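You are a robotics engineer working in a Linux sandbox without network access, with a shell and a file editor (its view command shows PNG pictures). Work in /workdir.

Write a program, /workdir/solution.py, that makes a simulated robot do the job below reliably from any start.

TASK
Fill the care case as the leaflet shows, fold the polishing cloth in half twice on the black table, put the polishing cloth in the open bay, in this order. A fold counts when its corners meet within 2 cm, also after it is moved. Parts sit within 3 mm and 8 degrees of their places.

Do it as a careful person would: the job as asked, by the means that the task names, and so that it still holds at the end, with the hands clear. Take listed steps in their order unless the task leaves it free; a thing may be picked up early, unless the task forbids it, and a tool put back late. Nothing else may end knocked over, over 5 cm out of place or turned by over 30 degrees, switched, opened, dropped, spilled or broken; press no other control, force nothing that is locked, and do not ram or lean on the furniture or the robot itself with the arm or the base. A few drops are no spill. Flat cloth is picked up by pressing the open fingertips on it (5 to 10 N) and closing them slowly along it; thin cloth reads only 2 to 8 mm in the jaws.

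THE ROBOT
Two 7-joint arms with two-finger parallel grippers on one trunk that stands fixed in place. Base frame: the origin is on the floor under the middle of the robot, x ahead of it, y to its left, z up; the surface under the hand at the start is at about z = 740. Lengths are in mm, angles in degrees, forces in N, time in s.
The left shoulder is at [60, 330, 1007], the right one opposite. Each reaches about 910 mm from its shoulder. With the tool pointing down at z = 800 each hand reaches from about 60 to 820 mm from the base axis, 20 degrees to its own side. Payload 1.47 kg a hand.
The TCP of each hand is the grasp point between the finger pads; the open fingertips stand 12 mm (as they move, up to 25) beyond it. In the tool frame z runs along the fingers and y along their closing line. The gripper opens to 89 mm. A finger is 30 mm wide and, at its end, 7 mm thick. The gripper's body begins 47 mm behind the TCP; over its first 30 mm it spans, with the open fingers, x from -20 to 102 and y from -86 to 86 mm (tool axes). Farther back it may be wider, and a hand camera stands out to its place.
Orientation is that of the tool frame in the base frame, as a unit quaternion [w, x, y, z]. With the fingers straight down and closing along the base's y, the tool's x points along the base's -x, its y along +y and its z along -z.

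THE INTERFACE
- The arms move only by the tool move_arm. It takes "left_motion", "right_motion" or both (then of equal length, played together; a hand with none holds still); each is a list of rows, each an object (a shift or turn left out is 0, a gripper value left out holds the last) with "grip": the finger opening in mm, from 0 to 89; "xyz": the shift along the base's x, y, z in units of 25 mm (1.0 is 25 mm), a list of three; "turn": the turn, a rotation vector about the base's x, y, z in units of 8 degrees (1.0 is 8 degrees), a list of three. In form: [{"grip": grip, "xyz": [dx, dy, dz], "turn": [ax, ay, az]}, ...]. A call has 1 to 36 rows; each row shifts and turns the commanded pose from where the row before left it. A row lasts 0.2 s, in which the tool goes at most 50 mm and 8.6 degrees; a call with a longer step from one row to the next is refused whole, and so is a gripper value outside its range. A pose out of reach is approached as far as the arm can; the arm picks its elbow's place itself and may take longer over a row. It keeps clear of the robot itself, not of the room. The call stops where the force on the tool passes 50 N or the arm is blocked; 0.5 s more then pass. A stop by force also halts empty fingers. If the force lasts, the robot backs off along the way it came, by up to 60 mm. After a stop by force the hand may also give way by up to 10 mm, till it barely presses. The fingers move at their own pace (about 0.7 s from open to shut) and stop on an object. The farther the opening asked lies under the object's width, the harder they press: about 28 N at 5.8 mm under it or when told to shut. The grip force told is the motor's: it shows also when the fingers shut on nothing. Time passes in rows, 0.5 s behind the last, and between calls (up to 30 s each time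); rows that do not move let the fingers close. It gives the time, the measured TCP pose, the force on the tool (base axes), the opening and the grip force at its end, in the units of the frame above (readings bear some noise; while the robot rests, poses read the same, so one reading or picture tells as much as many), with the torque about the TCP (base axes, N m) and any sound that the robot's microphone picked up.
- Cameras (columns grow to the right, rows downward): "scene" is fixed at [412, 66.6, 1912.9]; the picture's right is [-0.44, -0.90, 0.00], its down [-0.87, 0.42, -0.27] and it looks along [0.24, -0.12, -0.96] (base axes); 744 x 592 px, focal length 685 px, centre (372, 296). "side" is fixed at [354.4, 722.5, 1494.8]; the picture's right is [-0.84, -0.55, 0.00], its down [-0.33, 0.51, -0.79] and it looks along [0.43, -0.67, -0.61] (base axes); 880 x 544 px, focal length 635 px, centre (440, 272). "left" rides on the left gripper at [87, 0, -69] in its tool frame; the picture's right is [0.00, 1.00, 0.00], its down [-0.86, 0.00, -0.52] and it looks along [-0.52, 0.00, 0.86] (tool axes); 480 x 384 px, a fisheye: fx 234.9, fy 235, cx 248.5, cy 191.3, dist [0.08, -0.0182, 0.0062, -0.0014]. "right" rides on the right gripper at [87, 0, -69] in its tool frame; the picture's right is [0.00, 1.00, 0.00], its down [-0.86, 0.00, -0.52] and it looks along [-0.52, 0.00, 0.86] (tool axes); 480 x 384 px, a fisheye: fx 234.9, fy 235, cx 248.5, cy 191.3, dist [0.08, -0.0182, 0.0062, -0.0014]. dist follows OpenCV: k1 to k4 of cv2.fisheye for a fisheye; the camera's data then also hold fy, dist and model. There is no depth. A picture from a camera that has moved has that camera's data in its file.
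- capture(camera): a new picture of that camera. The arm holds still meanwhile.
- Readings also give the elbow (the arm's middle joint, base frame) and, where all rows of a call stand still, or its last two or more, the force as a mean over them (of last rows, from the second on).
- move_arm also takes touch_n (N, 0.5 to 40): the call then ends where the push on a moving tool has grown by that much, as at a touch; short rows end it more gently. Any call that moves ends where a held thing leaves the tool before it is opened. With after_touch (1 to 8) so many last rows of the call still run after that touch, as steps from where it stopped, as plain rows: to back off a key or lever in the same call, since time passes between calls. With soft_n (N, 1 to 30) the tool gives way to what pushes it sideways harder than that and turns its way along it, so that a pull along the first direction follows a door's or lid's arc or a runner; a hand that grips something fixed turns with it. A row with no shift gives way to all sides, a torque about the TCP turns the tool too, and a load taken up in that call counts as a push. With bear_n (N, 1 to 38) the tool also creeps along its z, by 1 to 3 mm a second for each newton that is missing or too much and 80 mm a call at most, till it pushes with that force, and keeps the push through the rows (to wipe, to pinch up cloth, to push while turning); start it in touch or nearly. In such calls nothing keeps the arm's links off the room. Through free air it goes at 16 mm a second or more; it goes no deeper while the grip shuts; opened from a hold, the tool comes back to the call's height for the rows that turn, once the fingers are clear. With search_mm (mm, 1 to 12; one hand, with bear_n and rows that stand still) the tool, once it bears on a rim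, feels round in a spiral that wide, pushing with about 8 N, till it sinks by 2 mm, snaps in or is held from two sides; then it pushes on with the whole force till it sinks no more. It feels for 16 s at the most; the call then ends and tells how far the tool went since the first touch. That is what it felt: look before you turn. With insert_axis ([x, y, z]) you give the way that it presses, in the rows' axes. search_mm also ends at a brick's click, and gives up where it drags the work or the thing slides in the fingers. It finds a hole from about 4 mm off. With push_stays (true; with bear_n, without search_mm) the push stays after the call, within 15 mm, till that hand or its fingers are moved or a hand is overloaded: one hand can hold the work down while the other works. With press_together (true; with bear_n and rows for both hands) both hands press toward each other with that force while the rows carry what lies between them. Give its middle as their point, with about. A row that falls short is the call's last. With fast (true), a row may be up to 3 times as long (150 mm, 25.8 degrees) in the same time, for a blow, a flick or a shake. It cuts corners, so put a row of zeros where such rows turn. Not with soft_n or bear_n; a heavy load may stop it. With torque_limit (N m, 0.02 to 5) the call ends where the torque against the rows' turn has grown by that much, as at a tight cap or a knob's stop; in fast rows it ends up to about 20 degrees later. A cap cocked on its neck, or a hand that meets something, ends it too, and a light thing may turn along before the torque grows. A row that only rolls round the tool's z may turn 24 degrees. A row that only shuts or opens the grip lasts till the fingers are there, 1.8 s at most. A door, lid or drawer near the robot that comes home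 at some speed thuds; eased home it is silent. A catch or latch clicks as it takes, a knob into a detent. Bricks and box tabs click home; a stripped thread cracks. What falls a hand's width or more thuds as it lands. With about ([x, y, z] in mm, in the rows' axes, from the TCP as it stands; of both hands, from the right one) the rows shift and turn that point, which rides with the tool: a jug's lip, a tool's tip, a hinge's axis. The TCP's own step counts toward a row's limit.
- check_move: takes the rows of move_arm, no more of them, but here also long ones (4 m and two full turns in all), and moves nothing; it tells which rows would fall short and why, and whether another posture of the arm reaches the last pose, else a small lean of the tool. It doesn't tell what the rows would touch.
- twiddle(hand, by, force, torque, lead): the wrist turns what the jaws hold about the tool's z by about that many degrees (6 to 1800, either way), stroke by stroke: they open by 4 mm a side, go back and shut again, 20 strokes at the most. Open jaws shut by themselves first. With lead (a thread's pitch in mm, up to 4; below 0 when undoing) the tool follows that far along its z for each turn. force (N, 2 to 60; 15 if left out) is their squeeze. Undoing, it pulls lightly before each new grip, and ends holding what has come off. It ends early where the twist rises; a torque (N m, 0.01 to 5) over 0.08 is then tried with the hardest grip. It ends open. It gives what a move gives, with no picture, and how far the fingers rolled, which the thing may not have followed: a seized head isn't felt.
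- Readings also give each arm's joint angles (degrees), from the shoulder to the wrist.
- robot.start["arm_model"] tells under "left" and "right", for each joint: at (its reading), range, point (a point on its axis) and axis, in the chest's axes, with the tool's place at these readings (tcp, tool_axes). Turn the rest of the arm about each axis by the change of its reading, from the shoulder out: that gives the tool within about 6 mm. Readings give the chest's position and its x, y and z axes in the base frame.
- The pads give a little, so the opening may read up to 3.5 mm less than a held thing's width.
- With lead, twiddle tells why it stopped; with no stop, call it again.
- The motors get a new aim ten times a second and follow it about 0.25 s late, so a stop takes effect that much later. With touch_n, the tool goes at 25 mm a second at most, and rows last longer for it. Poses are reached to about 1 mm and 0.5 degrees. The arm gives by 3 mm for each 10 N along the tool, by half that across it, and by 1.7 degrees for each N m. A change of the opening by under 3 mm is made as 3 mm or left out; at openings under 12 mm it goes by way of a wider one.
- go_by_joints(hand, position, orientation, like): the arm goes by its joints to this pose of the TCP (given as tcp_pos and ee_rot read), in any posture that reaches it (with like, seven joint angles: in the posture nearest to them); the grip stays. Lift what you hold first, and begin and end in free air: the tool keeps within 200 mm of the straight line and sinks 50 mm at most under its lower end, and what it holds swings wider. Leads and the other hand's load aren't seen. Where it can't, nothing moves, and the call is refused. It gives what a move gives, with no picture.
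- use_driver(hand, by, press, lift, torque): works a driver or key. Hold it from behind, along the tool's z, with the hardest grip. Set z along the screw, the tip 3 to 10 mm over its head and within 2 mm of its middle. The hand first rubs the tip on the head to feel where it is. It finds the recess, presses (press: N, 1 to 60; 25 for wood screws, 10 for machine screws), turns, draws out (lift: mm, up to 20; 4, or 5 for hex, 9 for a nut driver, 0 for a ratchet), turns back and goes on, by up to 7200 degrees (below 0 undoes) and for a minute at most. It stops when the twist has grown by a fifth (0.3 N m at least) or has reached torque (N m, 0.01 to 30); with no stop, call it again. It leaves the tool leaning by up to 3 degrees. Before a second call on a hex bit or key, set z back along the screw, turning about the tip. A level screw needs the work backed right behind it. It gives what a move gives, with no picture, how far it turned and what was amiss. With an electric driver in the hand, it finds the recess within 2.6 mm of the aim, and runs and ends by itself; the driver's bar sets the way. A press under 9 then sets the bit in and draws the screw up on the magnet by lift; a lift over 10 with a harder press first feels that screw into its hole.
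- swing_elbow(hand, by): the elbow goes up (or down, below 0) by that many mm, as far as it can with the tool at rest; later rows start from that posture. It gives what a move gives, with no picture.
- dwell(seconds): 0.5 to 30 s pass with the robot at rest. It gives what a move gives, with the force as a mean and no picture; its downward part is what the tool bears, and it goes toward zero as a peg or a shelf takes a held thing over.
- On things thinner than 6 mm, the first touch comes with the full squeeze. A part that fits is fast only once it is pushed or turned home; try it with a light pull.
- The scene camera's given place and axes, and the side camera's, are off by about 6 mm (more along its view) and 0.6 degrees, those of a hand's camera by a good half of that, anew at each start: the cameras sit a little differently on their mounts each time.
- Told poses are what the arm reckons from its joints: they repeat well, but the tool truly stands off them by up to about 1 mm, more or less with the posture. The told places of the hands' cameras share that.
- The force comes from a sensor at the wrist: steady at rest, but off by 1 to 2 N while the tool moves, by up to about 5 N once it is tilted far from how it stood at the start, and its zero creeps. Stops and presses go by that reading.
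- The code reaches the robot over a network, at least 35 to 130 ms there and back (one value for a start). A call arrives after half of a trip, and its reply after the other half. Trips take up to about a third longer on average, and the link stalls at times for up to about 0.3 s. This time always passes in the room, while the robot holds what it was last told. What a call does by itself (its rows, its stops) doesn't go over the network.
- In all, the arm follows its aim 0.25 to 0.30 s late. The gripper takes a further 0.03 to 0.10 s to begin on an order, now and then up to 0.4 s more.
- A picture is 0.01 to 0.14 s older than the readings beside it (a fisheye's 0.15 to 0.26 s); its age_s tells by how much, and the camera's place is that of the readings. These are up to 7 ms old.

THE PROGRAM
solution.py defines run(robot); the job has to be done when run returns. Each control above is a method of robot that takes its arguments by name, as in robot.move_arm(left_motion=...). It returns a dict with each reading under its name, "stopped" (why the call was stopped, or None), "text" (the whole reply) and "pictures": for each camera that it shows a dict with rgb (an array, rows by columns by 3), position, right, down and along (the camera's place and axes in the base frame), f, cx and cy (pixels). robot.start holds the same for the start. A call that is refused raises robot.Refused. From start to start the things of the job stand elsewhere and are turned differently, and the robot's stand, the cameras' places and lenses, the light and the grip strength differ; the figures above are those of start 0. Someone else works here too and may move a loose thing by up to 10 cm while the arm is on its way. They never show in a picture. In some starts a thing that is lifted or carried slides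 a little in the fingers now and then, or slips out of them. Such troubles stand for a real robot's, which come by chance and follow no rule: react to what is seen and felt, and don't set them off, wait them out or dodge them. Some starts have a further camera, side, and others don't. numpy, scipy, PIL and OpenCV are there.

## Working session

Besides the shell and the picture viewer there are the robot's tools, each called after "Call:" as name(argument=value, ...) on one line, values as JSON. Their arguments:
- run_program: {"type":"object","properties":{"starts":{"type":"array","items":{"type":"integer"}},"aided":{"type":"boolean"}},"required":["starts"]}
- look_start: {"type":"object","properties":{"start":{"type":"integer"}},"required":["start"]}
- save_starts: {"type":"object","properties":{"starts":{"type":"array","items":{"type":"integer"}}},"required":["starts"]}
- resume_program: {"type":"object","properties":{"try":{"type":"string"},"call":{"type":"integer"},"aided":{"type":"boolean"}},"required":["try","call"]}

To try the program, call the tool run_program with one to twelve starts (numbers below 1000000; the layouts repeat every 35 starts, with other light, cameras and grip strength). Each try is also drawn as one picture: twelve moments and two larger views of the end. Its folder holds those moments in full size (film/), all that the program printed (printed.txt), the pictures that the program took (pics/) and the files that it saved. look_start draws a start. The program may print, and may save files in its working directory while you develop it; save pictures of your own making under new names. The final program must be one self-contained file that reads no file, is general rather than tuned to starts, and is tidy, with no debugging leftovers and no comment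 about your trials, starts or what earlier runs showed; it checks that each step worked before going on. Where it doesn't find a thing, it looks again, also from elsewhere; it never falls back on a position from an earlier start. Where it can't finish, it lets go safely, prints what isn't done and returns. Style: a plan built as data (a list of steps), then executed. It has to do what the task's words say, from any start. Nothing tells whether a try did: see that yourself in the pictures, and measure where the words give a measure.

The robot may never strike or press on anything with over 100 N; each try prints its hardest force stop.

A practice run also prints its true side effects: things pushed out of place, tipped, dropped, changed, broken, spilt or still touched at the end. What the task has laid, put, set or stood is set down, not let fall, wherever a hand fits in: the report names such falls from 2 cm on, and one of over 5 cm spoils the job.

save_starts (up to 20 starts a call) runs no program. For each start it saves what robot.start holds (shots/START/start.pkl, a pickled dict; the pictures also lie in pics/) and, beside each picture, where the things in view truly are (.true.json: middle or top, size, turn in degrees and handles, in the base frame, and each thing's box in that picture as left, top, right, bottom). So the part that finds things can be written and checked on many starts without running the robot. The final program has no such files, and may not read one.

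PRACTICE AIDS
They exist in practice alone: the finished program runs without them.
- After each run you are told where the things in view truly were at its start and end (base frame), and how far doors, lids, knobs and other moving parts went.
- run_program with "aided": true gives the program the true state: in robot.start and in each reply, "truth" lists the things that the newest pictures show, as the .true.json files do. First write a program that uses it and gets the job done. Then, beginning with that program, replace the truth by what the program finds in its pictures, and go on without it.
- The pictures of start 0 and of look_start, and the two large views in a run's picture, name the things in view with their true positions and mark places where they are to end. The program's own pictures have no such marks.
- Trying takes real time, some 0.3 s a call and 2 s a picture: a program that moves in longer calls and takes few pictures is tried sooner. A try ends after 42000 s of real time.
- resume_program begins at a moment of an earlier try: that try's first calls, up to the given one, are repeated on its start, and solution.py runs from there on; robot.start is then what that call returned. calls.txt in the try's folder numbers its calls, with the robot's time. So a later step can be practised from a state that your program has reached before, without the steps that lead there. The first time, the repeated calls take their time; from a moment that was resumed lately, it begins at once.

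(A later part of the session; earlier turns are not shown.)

```bash
cd /workdir; grep -n "class \|^def " src/c_sight.py src/c_sight2.py; sed -n '/^def find_cloth/,$p' src/c_sight.py
```

```text
src/c_sight.py:13:class Frame:
src/c_sight.py:37:class Room:
src/c_sight.py:73:def tinted(view):
src/c_sight.py:81:def colour_masks(colours):
src/c_sight.py:93:def disc(radius):
src/c_sight.py:97:def outlines(mask, grid, close=0.0, trim=0.0):
src/c_sight.py:105:def area(outline):
src/c_sight.py:109:def box_around(outline):
src/c_sight.py:115:def find_room(view):
src/c_sight.py:128:def find_leaflet(paper, grid, near):
src/c_sight.py:142:def find_case(view, room):
src/c_sight.py:156:def edge_pixels(view, image, points, normals, reach):
src/c_sight.py:166:def case_edges(parts):
src/c_sight.py:191:def slide_to_insert(view, case):
src/c_sight.py:200:def fit_case(views, case, missing, calibrate=False):
src/c_sight.py:228:def find_near_edge(view, room, y):
src/c_sight.py:241:def find_cloth(view, room, level=TABLE_Z + 3.0, cell=1.0):
src/c_sight.py:262:class Corner:
src/c_sight.py:270:def evenly(outline):
src/c_sight.py:278:def fitted_line(points):
src/c_sight.py:284:def crossing(*lines):
src/c_sight.py:288:class Sheet:
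src/c_sight2.py:6:class Paint:
src/c_sight2.py:34:class Placement:
src/c_sight2.py:55:class Part:
src/c_sight2.py:118:class Sight:
src/c_sight2.py:128:def commonness(tones, sample):
src/c_sight2.py:137:def against_table(tones, sample):
src/c_sight2.py:144:def evidence(part, upright, tones, sample):
src/c_sight2.py:154:class Window:
src/c_sight2.py:223:class Find:
src/c_sight2.py:229:def climb(score, placement, freedoms, steps):
src/c_sight2.py:246:def level_freedoms(part, placement):
src/c_sight2.py:250:def settle(sight, part, guess):
src/c_sight2.py:257:def sharpen(sight, part, placement):
src/c_sight2.py:263:def likely_spots(sight, room, part, tilt, grid):
src/c_sight2.py:278:def find_near(sight, room, part, tilt, xy, play=14.0):
src/c_sight2.py:286:def spot_parts(sight, room, tilts, known, grid):
src/c_sight2.py:301:def cross_bearings(sights, part, placements):
src/c_sight2.py:310:def fit_level(sights, part, guess):
src/c_sight2.py:318:def triangulate(sights, part, placement):
def find_cloth(view, room, level=TABLE_Z + 3.0, cell=1.0):
    """The outline of the cloth, and whether all of it is in the picture."""
    grid = room.grid(cell)
    colours = view.sample(at(grid.xy, level), tinted(view))
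    redness = colours[..., 0] - colours[..., 2]
    masks = colour_masks(colours)
    ahead, over_floor = grid.xy[:, 0, 0] - room.near, room.inside(grid.xy) < 4.0
    on_table = masks["cloth"] | masks["sheen"] & room.free(grid.xy, 14.0)
    overhang = masks["surely cloth"] & on_table[(ahead > 6.0) & (ahead < 12.0)].all(0)
    patches = outlines(np.where(over_floor, overhang, on_table), grid, close=3.0, trim=2.0)
    if not patches or area(patches[0]) < 4000.0:
        return None, False
    surely = np.zeros(grid.shape, np.uint8)
    cv2.fillPoly(surely, [np.round(grid.pixel(patches[0])).astype(np.int32)], 1)
    reach = disc(3.0 / cell + 1)
    fringe = (cv2.dilate(surely, reach) > 0) & (redness > np.maximum(0.5 * cv2.dilate(redness, reach), 0.4))
    outline = outlines(np.where(over_floor, surely, fringe | (cv2.erode(surely, reach) > 0)), grid, close=2.0)[0]
    return outline, bool(view.shows(at(outline, level)).all())


@dataclass(frozen=True)
class Corner:
    """A point of the cloth's outline, the way it points, and how much it looks like one of the cloth's own corners."""
    xy: np.ndarray
    out: np.ndarray
    score: float
    along: int


def evenly(outline):
    """The outline, smoothed, with a point on each millimetre."""
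    ring = ndimage.gaussian_filter1d(outline, 1.5, axis=0, mode="wrap")
    ring = np.vstack([ring, ring[:1]])
    gone = np.concatenate([[0.0], np.cumsum(np.linalg.norm(np.diff(ring, axis=0), axis=1))])
    return np.stack([np.interp(np.arange(gone[-1]), gone, ring[:, k]) for k in (0, 1)], -1)


def fitted_line(points):
    middle = points.mean(0)
    way = np.linalg.svd(points - middle, full_matrices=False)[2][0]
    return middle, way * np.sign(way @ (points[-1] - points[0]))


def crossing(*lines):
    return np.linalg.solve([across(way) for _, way in lines], [point @ across(way) for point, way in lines])


class Sheet:
    """The cloth's outline in one picture, and its four outermost points from the near left one clockwise."""

    def __init__(self, view, outline):
        self.view, self.outline, self.ring = view, outline, evenly(outline)
        box = box_around(outline)[0]
        self.frame = Frame(box.xy, wrap(box.yaw, 90.0))
        self.tips = outline[np.argmax(self.frame.to_local(outline) @ [[-1, 1, 1, -1], [1, 1, -1, -1]], 0)]
        self.sides = np.linalg.norm(self.tips - np.roll(self.tips, -1, 0), axis=1)
        self.cover = area(outline) / CLOTH.prod()
        moments = cv2.moments(outline.astype(np.float32))
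        self.centre = np.array([moments["m10"], moments["m01"]]) / moments["m00"]

    def misfit(self, sizes):
        """How far the sides and diagonals are from those of the best fitting one of these rectangles."""
        diagonals = np.linalg.norm(self.tips[:2] - self.tips[2:], axis=1)
        return min(max(np.abs(self.sides - np.tile(size, 2)).max(), 0.7 * np.abs(diagonals - norm(size)).max())
                   for size in sizes)

    def edge(self, k):
        """The line along the middle part of the side that begins at tip k."""
        first, last = self.tips[k], self.tips[(k + 1) % 4]
        share = (self.ring - first) @ (last - first) / norm(last - first) ** 2
        close = np.abs((self.ring - first) @ across(unit(last - first))) < 30.0
        points = self.ring[close & (share > 0.1) & (share < 0.9)]
        if len(points) < 20:
            raise Trouble("the cloth has no straight sides")
        return fitted_line(points)

    @cached_property
    def vertices(self):
        """Where the lines along the four sides meet, which is more exact than the tips of a rectangle."""
        lines = [self.edge(k) for k in range(4)]
        return np.array([crossing(lines[k - 1], lines[k]) for k in range(4)])

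    @cached_property
    def shade(self):
        return np.log(cv2.GaussianBlur(tinted(self.view)[..., :2].sum(-1), (0, 0), 0.7) + 0.1)

    @cached_property
    def bends(self):
        back, on = self.ring - np.roll(self.ring, 14, 0), np.roll(self.ring, -14, 0) - self.ring
        return np.degrees(np.arctan2(back[:, 0] * on[:, 1] - back[:, 1] * on[:, 0], (back * on).sum(1)))

    def evenness(self, tip, ways):
        """One where the wedge between two ways from a point is evenly lit, as a single flat layer is."""
        steps = np.stack(np.meshgrid(*[np.arange(5.0, 50.0, 2.0)] * 2), -1)
        shades = self.view.sample(at(tip + steps @ ways, TABLE_Z + 3.0), self.shade)[steps.sum(-1) < 62.0]
        return np.exp(-max(np.subtract(*np.percentile(shades, [97, 3])) - 0.1, 0.0) / 0.35)

    def corners(self):
        """The outline's points; an own corner is square and sharp, has straight edges and lies in one even layer."""
        ring, corners = self.ring, []
        for i in np.flatnonzero((self.bends == ndimage.maximum_filter1d(self.bends, 25, mode="wrap")) & (self.bends > 30.0)):
            sides = [np.take(ring, i + way * np.arange(5, 90), 0, mode="wrap") for way in (-1, 1)]
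            lines = [fitted_line(side[:26]) for side in sides]
            ways = np.array([way for _, way in lines])
            angle = np.degrees(np.arccos(np.clip(ways[0] @ ways[1], -1.0, 1.0)))
            if not 20.0 < angle < 150.0 or not self.view.shows(at(ring[i], TABLE_Z)):
                continue
            strays = [np.abs((side - p) @ across(way)) > 2.0 + 0.08 * np.arange(len(side)) for side, (p, way) in zip(sides, lines)]
            runs = np.minimum([5.0 + np.argmax(np.append(stray, True)) for stray in strays], 80.0)
            tip = crossing(*lines)
            blunt = norm(tip - ring[i])
            score = (max(np.exp(-((angle - 90.0) / 25.0) ** 2), 0.35 * (angle < 90.0)) * np.prod(runs / 80.0) ** 0.6
                     * np.exp(-max(blunt - 3.5, 0.0) / 4.0) * self.evenness(tip, ways))
            corners.append(Corner(ring[i] + unit(tip - ring[i]) * min(blunt, 2.0), -unit(ways.sum(0)), score, i))
        return corners

    def hem_points(self, corner, way):
        """Places on the hem that runs counterclockwise (way 1) or clockwise from a corner, as if it ended there."""
        index = (corner.along + way * np.arange(int(CLOTH.min()))) % len(self.ring)
        run = np.argmax(np.append(np.abs(self.bends[index[24:]]) > 22.0, True)) + 30
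        for length in range(min(run, len(index) - 1), 150, -25):
            tip, back = self.ring[index[length]], unit(self.ring[index[length - 40]] - self.ring[index[length - 5]])
            ways = np.array([back, -way * across(back)])
            yield Corner(tip, -unit(ways.sum(0)), self.evenness(tip, ways) * (length / 300.0) ** 1.5, index[length])
```

```bash
cd /workdir; sed -n 1,135p src/c_sight.py; for s in 57 21 13 18; do echo == $s; grep -v '^  ' runs/023_start$s/log.txt | cut -c1-170 | sed -n '/MIDDLE/,$p' | head -40; done
```

```text
# ---------------------------------------------------------------- seeing the room

TABLE_Z, FLOOR_Z, INSERT_Z, RIM_Z = 740.0, 748.0, 766.0, 780.0
CASE_HALF, BAY_HALF = np.array([108.0, 166.0]), np.array([100.0, 97.0])
CASE_WALL, DIVIDER_Y, BAY_Y, POCKET_PLAY = 8.0, 40.0, -61.0, 0.6
CLOTH = np.array([294.5, 315.0])
LEAFLET_HALF, LEAFLET_HEIGHT, LEAFLET_DEPTH = 220.0, 265.0, 195.0


@dataclass(frozen=True)
class Frame:
    """A place on the table and the bearing of its own x axis."""
    xy: np.ndarray
    yaw: float

    @property
    def axes(self):
        return np.array([heading(self.yaw), heading(self.yaw + 90.0)])

    def to_room(self, local):
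        local = np.asarray(local, float)
        return np.concatenate([self.xy + local[..., :2] @ self.axes, local[..., 2:]], -1)

    def to_local(self, points):
        points = np.asarray(points, float)
        return np.concatenate([(points[..., :2] - self.xy) @ self.axes.T, points[..., 2:]], -1)

    def outside(self, points, half):
        """How far points lie outside a rectangle about this frame; below zero inside it."""
        beyond = np.abs(self.to_local(points)[..., :2]) - half
        return np.linalg.norm(np.maximum(beyond, 0.0), axis=-1) + np.minimum(beyond.max(-1), 0.0)


@dataclass
class Room:
    """The table's edges, the foot line of the standing leaflet, and the case."""
    near: float
    right: float
    left: float
    leaflet: Frame = None
    case: Frame = None

    def grid(self, cell):
        return Grid([self.near + 300.0, (self.left + self.right) / 2], np.array([340.0, 660.0]), cell)

    def inside(self, xy):
        """How far points are from the nearest of the table's near and side edges."""
        return np.minimum(xy[..., 0] - self.near, np.minimum(xy[..., 1] - self.right, self.left - xy[..., 1]))

    def off_leaflet(self, points):
        """How far points are from the leaflet, whose face leans back from its foot."""
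        if self.leaflet is None:
            return np.full(points.shape[:-1], 999.0)
        deep, side, z = np.moveaxis(self.leaflet.to_local(points), -1, 0)
        front = (z - TABLE_Z) * LEAFLET_DEPTH / 2 / LEAFLET_HEIGHT - deep
        return np.max([front, np.abs(side) - LEAFLET_HALF, z - TABLE_Z - LEAFLET_HEIGHT], 0)

    def free(self, xy, margin=0.0):
        """Where the bare table top is."""
        return ((self.inside(xy) > margin) & (self.case.outside(xy, CASE_HALF) > margin)
                & (self.off_leaflet(at(xy, TABLE_Z)) > margin))

    def support(self, xy, part):
        """The height of what a part at this place rests on."""
        local = self.case.to_local(xy)
        if self.case.outside(xy, CASE_HALF) > 0.0:
            return TABLE_Z
        return FLOOR_Z if local[1] < DIVIDER_Y or norm(local - part.pocket) < 4.0 else INSERT_Z


def tinted(view):
    """The picture in multiples of the table's colour, which takes out the light and the camera's cast."""
    colours = view.sample(at(Grid([620.0, 0.0], np.array([300.0, 640.0]), 8.0).xy, TABLE_Z)).reshape(-1, 3)
    dull = (colours[:, 1] > 20) & (colours[:, 1] < 110) & (colours[:, 0] < 1.3 * colours[:, 1])
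    table = np.median(colours[dull], 0) if dull.sum() > 50 else [54.0, 49.0, 42.0]
    return (view.rgb / table).astype(np.float32)


def colour_masks(colours):
    red, green, blue = np.moveaxis(cv2.GaussianBlur(colours, (0, 0), 0.8) + 0.02, -1, 0)
    ruddy, warm = red / green, green / blue
    return {"table": (green > 0.45) & (green < 1.6) & (ruddy < 1.15) & (warm < 1.2),
            "paper": (green > 1.7) & (ruddy < 1.18) & (warm < 1.3),
            "wood": (green > 0.8) & (ruddy > 1.18) & (ruddy < 1.56) & (warm > 1.3),
            "insert": (red > 0.6) & (ruddy > 1.5) & (warm < 1.35),
            "cloth": (red > 1.0) & (ruddy > 1.56) & (warm > 1.45),
            "sheen": (red > 1.5) & (ruddy > 1.3) & (warm < 1.5),
            "surely cloth": (red > 1.0) & (ruddy > 1.6) & (warm > 1.7)}


def disc(radius):
    return cv2.getStructuringElement(cv2.MORPH_ELLIPSE, (2 * int(radius) + 1,) * 2)


def outlines(mask, grid, close=0.0, trim=0.0):
    """The outer outlines of a mask's patches in the room, counterclockwise and largest first."""
    mask = cv2.morphologyEx(mask.astype(np.uint8), cv2.MORPH_CLOSE, disc(close / grid.cell))
    mask = cv2.morphologyEx(mask, cv2.MORPH_OPEN, disc(trim / grid.cell))
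    found = cv2.findContours(mask, cv2.RETR_EXTERNAL, cv2.CHAIN_APPROX_NONE)[0]
    return [grid.place(c[:, 0]) for c in sorted(found, key=cv2.contourArea, reverse=True)]


def area(outline):
    return cv2.contourArea(outline.astype(np.float32))


def box_around(outline):
    """The smallest rectangle around an outline, as a frame and its half sizes."""
    centre, size, yaw = cv2.minAreaRect(outline.astype(np.float32))
    return Frame(np.array(centre), yaw), np.array(size) / 2


def find_room(view):
    """The table and the leaflet, as seen by a camera that overlooks them."""
    grid = Grid([600.0, 0.0], np.array([520.0, 840.0]), 4.0)
    masks = colour_masks(view.sample(at(grid.xy, TABLE_Z), tinted(view)))
    steps = (masks["table"][:-4] & masks["wood"][4:]).sum(1) * (grid.xy[2:-2, 0, 0] < 560.0)
    near = grid.xy[np.argmax(ndimage.uniform_filter1d(steps, 3)) + 2, 0, 0]
    tops = outlines(masks["table"] & (grid.xy[..., 0] > near), grid, close=8.0, trim=12.0)
    if steps.max() * grid.cell < 300.0 or not tops:
        raise Trouble("the table's edge is not in view")
    sides = np.concatenate([top[:, 1] for top in tops if area(top) >= 0.1 * area(tops[0])])
    return Room(near, sides.min(), sides.max(), find_leaflet(masks["paper"], grid, near))


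def find_leaflet(paper, grid, near):
    """The middle of the line at which the leaflet's paper rises from the table, or None."""
    paper = cv2.morphologyEx(cv2.morphologyEx(paper.astype(np.uint8), cv2.MORPH_CLOSE, disc(2)), cv2.MORPH_OPEN, disc(6))
    starts = grid.xy[:-1][(paper[:-1] > paper[1:])]
    starts = starts[(starts[:, 0] > near + 300.0) & (starts[:, 0] < near + 620.0)]
    lines = [(yaw, starts[np.abs((starts - start) @ heading(yaw)) < 6.0]) for yaw in range(-24, 25) for start in starts[::8]]
    yaw, foot = max(lines, key=lambda line: len(line[1]), default=(0.0, []))
    if len(foot) * grid.cell < 200.0:
== 57
MIDDLE [476, 59] lane 0 bay [583, -317] 113
CHOSE ['l:c2/42 c0.0+ l0', 'r:c3/46 c0.6+ l0', 'left']
HANG 220 [2.4, 2.9]
SEEN [271, 269, 287, 289] 0.85 true [292, 272, 270, 290, 409, 385] open 0.86 top 768.0 t474 r1555
CHOSE ['l:c1/41 c0.0- l0', 'r:c0/41 c0.0- l0']
HANG 261 [2.4, 2.4]
SEEN [266, 281, 262, 290] 0.83 true [291, 269, 284, 265, 401, 383] open 0.83 top 759.0 t518 r1857
CHOSE ['l:c2/43 c0.0+ l0', 'r:c3/41 c0.0+ l0']
HANG 257 [2.4, 2.9]
SEEN [239, 291, 253, 296] 0.82 true [298, 242, 290, 255, 395, 375] open 0.83 top 771.0 t560 r2114
CHOSE ['l:c1/42 c0.0- l0', 'r:c0/40 c0.0- l0']
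HANG 261 [2.4, 2.4]
SEEN [263, 291, 264, 292] 0.86 true [296, 266, 294, 267, 406, 389] open 0.86 top 758.0 t604 r2398
CHOSE ['l:c2/44 c0.0+ l0', 'r:c3/42 c0.0+ l0']
HANG 260 [2.4, 3.6]
SEEN [263, 289, 246, 295] 0.82 true [296, 265, 292, 248, 399, 381] open 0.82 top 762.0 t646 r2700
CHOSE ['l:c1/42 c0.0- l0', 'r:c0/40 c0.0- l0']
HANG 263 [2.4, 2.4]
SEEN [270, 291, 240, 286] 0.79 true [288, 274, 294, 243, 382, 396] open 0.8 top 768.0 t689 r3062
CHOSE ['l:c2/42 c0.0+ l0', 'r:c3/42 c0.0+ l0']
HANG 261 [2.4, 10.3]
SEEN [272, 283, 261, 294] 0.83 true [296, 276, 285, 264, 400, 392] open 0.84 top 765.0 t727 r3275
CHOSE ['l:c1/41 c0.0- l0', 'r:c0/42 c0.0- l0']
HANG 260 [2.4, 2.4]
SEEN [272, 292, 268, 289] 0.87 true [293, 276, 295, 270, 403, 400] open 0.88 top 762.0 t766 r3569
SMOOTH -1
SEEN [289, 291, 294, 294] 0.94 true [298, 293, 296, 296, 424, 413] open 0.94 top 756.0 t785 r3662
SMOOTH 1
SEEN [314, 292, 308, 296] 1.01 true [297, 317, 296, 311, 432, 431] open 1.0 top 746.0 t805 r3748
SMOOTH -1
DID fold the cloth t829 r3957
SEEN [155, 296, 153, 297] 0.51 true [297, 3, 296, 4, 299, 294] open 0.52 top 750.0 t839 r3981
PAIRS top-bottom [(-87, [2, 3, 2]), (209, [1, 2, 2])]
SLID (2,)
SEEN [294, 153, 293, 154] 0.5 true [296, 2, 294, 4, 297, 293] open 0.51 top 749.0 t855 r4086
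PAIRS top-bottom [(74, [-1, 1, 2]), (84, [-3, 2, 2])]
SLID (2,)
SEEN [291, 151, 291, 149] 0.5 true [296, 2, 295, 4, 298, 293] open 0.51 top 750.0 t869 r4149
PAIRS top-bottom [(77, [-3, 2, 2]), (79, [-2, 0, 1])]
OVERHANGS [[-18, 79], [280, 78], [280, -78], [-15, -79]] near 290.9
== 21
MIDDLE [522, 20] lane 0 bay [716, -584] 53
CHOSE ['l:c3/42 c0.0- l0', 'r:c2/42 c0.0- l0', 'left']
HANG 264 [2.4, 2.4]
SEEN [272, 290, 286, 283] 0.89 true [293, 287, 286, 274, 411, 395] open 0.89 top 758.0 t416 r1431
SMOOTH -1
SMOOTH 1
SEEN [294, 294, 309, 285] 0.96 true [298, 312, 287, 297, 429, 416] open 0.97 top 755.0 t436 r1493
SMOOTH -1
CHOSE ['l:c0/41 c0.0+ l0', 'r:c1/42 c0.0+ l0']
HANG 262 [2.8, 2.4]
SEEN [301, 291, 269, 289] 0.92 true [293, 271, 294, 304, 429, 391] open 0.92 top 760.0 t479 r1782
SMOOTH 1
SEEN [310, 290, 282, 291] 0.95 true [293, 284, 293, 313, 433, 401] open 0.95 top 755.0 t499 r1876
SMOOTH -1
SEEN [312, 288, 305, 294] 0.99 true [290, 308, 296, 315, 436, 418] open 0.99 top 751.0 t518 r1946
SMOOTH 1
SEEN [312, 294, 315, 292] 1.0 true [296, 317, 295, 315, 436, 429] open 1.0 top 745.0 t537 r2011
DID fold the cloth t565 r2217
SEEN [156, 299, 155, 297] 0.51 true [296, 6, 295, 7, 301, 290] open 0.52 top 748.0 t576 r2244
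PAIRS top-bottom [(-127, [2, 5, 2]), (169, [3, 6, 3])]
SLID (2,)
SEEN [298, 152, 292, 155] 0.5 true [293, 7, 293, 7, 299, 287] open 0.5 top 749.0 t592 r2323
PAIRS top-bottom [(74, [-6, 2, 3]), (82, [-6, 2, 2])]
SLID (2,)
SEEN [295, 149, 290, 155] 0.5 true [293, 8, 293, 7, 300, 286] open 0.51 top 748.0 t606 r2380
PAIRS top-bottom [(76, [-7, 2, 1]), (81, [-7, 3, 2])]
OVERHANGS [[-13, 77], [278, 80], [280, -75], [-18, -81]] near 342.1
OVERHANGS [[-13, 77], [278, 80], [280, -75], [-18, -81]] near 342.1
CLAMP (0, 32.0) {'right': ([-2, 90], 3.2)} [[-22, 76, 22], [269, 80, 3], [275, 77, 1], [-17, 72, 15]]
FAR [[581.4, 74.6], [583.2, -78.9]] [[442.0, 76.0, 892.0], [578.0, 77.0, 743.0], [583.0, 76.0, 741.0], [440.0, 71.0, 879.0]] [442, -2, 874]
DID fold the cloth again t627 r2538
SEEN [151, 151, 143, 158] 0.25 true [7, 5, 24, 20, 6, 19] open 0.26 top 760.0 t631 r2549
Q rel [[5, -3, 2], [3, 3, -2], [8, 1, -2], [-15, -1, 2]] max 24
SLID (4,)
SEEN [145, 155, 152, 151] 0.25 true [5, 6, 26, 21, 7, 20] open 0.26 top 758.0 t650 r2701
Q rel [[-4, 3, 1], [-3, -2, -1], [-9, 0, -2], [17, 0, 2]] max 26
SLID (4,)
SEEN [140, 155, 156, 150] 0.25 true [6, 7, 25, 20, 9, 20] open 0.26 top 757.0 t666 r2801
Q rel [[-4, 3, 2], [-3, -2, -1], [-8, 0, -5], [16, 0, 3]] max 25
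OVERHANGS [[-14, 79], [128, 79], [134, -75], [-20, -76]] near 341.9
== 13
MIDDLE [524, 67] lane 0 bay [590, -318] -139
CHOSE ['l:c3/42 c0.0- l0', 'r:c2/45 c0.0- l0', 'left']
HANG 256 [2.3, 2.3]
SEEN [266, 293, 232, 291] 0.8 true [295, 235, 294, 269, 390, 385] open 0.8 top 765.0 t508 r1657
CHOSE ['l:c0/42 c0.0+ l0', 'r:c1/44 c0.0+ l0']
HANG 263 [2.3, 2.3]
SEEN [269, 287, 266, 293] 0.85 true [290, 267, 296, 273, 409, 388] open 0.86 top 768.0 t558 r1999
CHOSE ['l:c3/41 c0.0- l0', 'r:c2/42 c0.0- l0']
HANG 262 [2.3, 2.3]
SEEN [268, 289, 273, 284] 0.85 true [294, 275, 286, 272, 407, 390] open 0.85 top 763.0 t603 r2263
CHOSE ['l:c0/43 c0.0+ l0', 'r:c1/44 c0.0+ l0']
HANG 261 [2.3, 2.3]
SEEN [264, 294, 253, 294] 0.84 true [296, 257, 295, 268, 405, 385] open 0.86 top 767.0 t647 r2571
CHOSE ['l:c3/40 c0.0- l0', 'r:c2/42 c0.0- l0']
HANG 264 [2.3, 2.3]
SEEN [269, 292, 272, 288] 0.86 true [296, 275, 290, 272, 407, 395] open 0.87 top 758.0 t691 r2925
CHOSE ['l:c0/42 c0.0+ l0', 'r:c1/43 c0.0+ l0']
HANG 261 [2.3, 2.3]
SEEN [275, 292, 237, 293] 0.83 true [294, 239, 295, 280, 406, 378] open 0.84 top 759.0 t735 r3247
CHOSE ['l:c3/41 c0.0- l0', 'r:c2/42 c0.0- l0']
HANG 261 [2.3, 2.3]
SEEN [268, 292, 268, 289] 0.86 true [295, 271, 292, 271, 402, 397] open 0.88 top 756.0 t774 r3542
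CHOSE ['l:c0/43 c0.0+ l0', 'r:c1/43 c0.0+ l0']
HANG 261 [2.3, 2.3]
SEEN [240, 289, 275, 293] 0.83 true [290, 281, 296, 243, 391, 395] open 0.84 top 761.0 t820 r3945
CHOSE ['l:c3/41 c0.0- l0', 'r:c2/42 c0.0- l0']
HANG 263 [2.3, 2.3]
SEEN [270, 290, 273, 289] 0.87 true [295, 275, 291, 274, 405, 398] open 0.89 top 755.0 t863 r4270
SMOOTH -1
SEEN [302, 293, 299, 293] 0.97 true [295, 304, 295, 305, 427, 421] open 0.98 top 753.0 t883 r4362
SMOOTH 1
SEEN [314, 293, 314, 292] 1.01 true [297, 316, 295, 317, 434, 433] open 1.0 top 745.0 t903 r4463
DID fold the cloth t930 r4673
SEEN [154, 297, 156, 295] 0.51 true [297, 4, 296, 5, 300, 293] open 0.53 top 746.0 t941 r4696
PAIRS top-bottom [(-81, [3, 3, 1]), (216, [1, 4, 2])]
SLID (2,)
SEEN [293, 152, 293, 154] 0.5 true [294, 6, 294, 4, 298, 290] open 0.51 top 749.0 t957 r4775
PAIRS top-bottom [(82, [-4, 0, 2]), (93, [-4, 4, 1])]
SLID (2,)
SEEN [288, 153, 288, 157] 0.5 true [294, 5, 292, 6, 297, 289] open 0.52 top 748.0 t971 r4840
== 18
MIDDLE [519, 163] lane 65 bay [572, -289] -55
CHOSE ['l:c0/30 c0.0+ l0', 'r:c1/49 c0.0+ l0']
HANG 138 [4.4, 5.2]
SEEN [125, 249, 83, 188] 0.26 true [129, 166, 95, 178, 261, 71] open 0.27 top 790.0 t621 r2009
CHOSE ['l:c3/41 c0.0- l0', 'r:c2/80 c0.0- l0', 'left']
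HANG 115 [2.3, 4.0]
SEEN [243, 111, 215, 157] 0.32 true [101, 162, 79, 245, 211, 224] open 0.33 top 779.0 t676 r2458
CHOSE ['l:c0/42 c0.0- l0', 'r:c2/37 c0.0- l0', 'right']
HANG 242 [4.0, 2.3]
SEEN [183, 308, 211, 294] 0.68 true [184, 310, 243, 237, 356, 331] open 0.69 top 773.0 t728 r3008
CHOSE ['l:c1/38 c0.0+ l0', 'r:c2/44 c0.0+ l0']
HANG 285 [2.1, 2.3]
SEEN [255, 313, 269, 311] 0.9 true [249, 305, 273, 313, 414, 394] open 0.9 top 765.0 t774 r3329
SMOOTH 1
SEEN [259, 310, 287, 310] 0.93 true [250, 296, 290, 312, 424, 388] open 0.93 top 757.0 t794 r3428
SMOOTH -1
SEEN [257, 312, 290, 311] 0.93 true [249, 295, 293, 316, 423, 392] open 0.91 top 765.0 t814 r3512
SMOOTH 1
SEEN [258, 311, 288, 311] 0.93 true [250, 294, 290, 313, 422, 389] open 0.92 top 756.0 t834 r3601
CHOSE ['l:c2/41 c0.0+ l0', 'r:c3/45 c0.0+ l0', 'left']
HANG 263 [2.3, 2.3]
SEEN [255, 275, 273, 281] 0.81 true [282, 253, 277, 274, 394, 374] open 0.81 top 773.0 t894 r4110
CHOSE ['l:c1/37 c0.0- l0', 'r:c0/40 c0.0- l0']
HANG 243 [2.3, 2.3]
SEEN [303, 287, 297, 287] 0.95 true [287, 304, 290, 301, 422, 414] open 0.96 top 755.0 t934 r4399
SMOOTH -1
SEEN [306, 286, 310, 290] 0.98 true [292, 308, 290, 314, 433, 419] open 0.98 top 749.0 t954 r4517
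SMOOTH 1
SEEN [311, 290, 314, 290] 0.99 true [292, 309, 297, 318, 434, 425] open 1.0 top 749.0 t974 r4604
SMOOTH -1
SEEN [306, 290, 313, 295] 0.99 true [293, 308, 294, 318, 435, 423] open 0.99 top 749.0 t995 r4695
DID fold the cloth t1018 r4878
SEEN [155, 301, 152, 294] 0.51 true [298, 7, 295, 9, 304, 289] open 0.52 top 753.0 t1028 r4904
PAIRS top-bottom [(18, [3, 9, 0]), (313, [1, 6, 4])]
SLID (2,)
SEEN [296, 153, 294, 153] 0.5 true [294, 5, 290, 9, 299, 285] open 0.51 top 751.0 t1044 r4978
PAIRS top-bottom [(182, [-5, -1, 2]), (185, [-9, 3, 0])]
SLID (2,)
SEEN [288, 151, 298, 145] 0.49 true [288, 10, 287, 10, 297, 278] open 0.5 top 751.0 t1059 r5040
PAIRS top-bottom [(142, [-9, 2, 5]), (150, [-10, 3, 0])]
```

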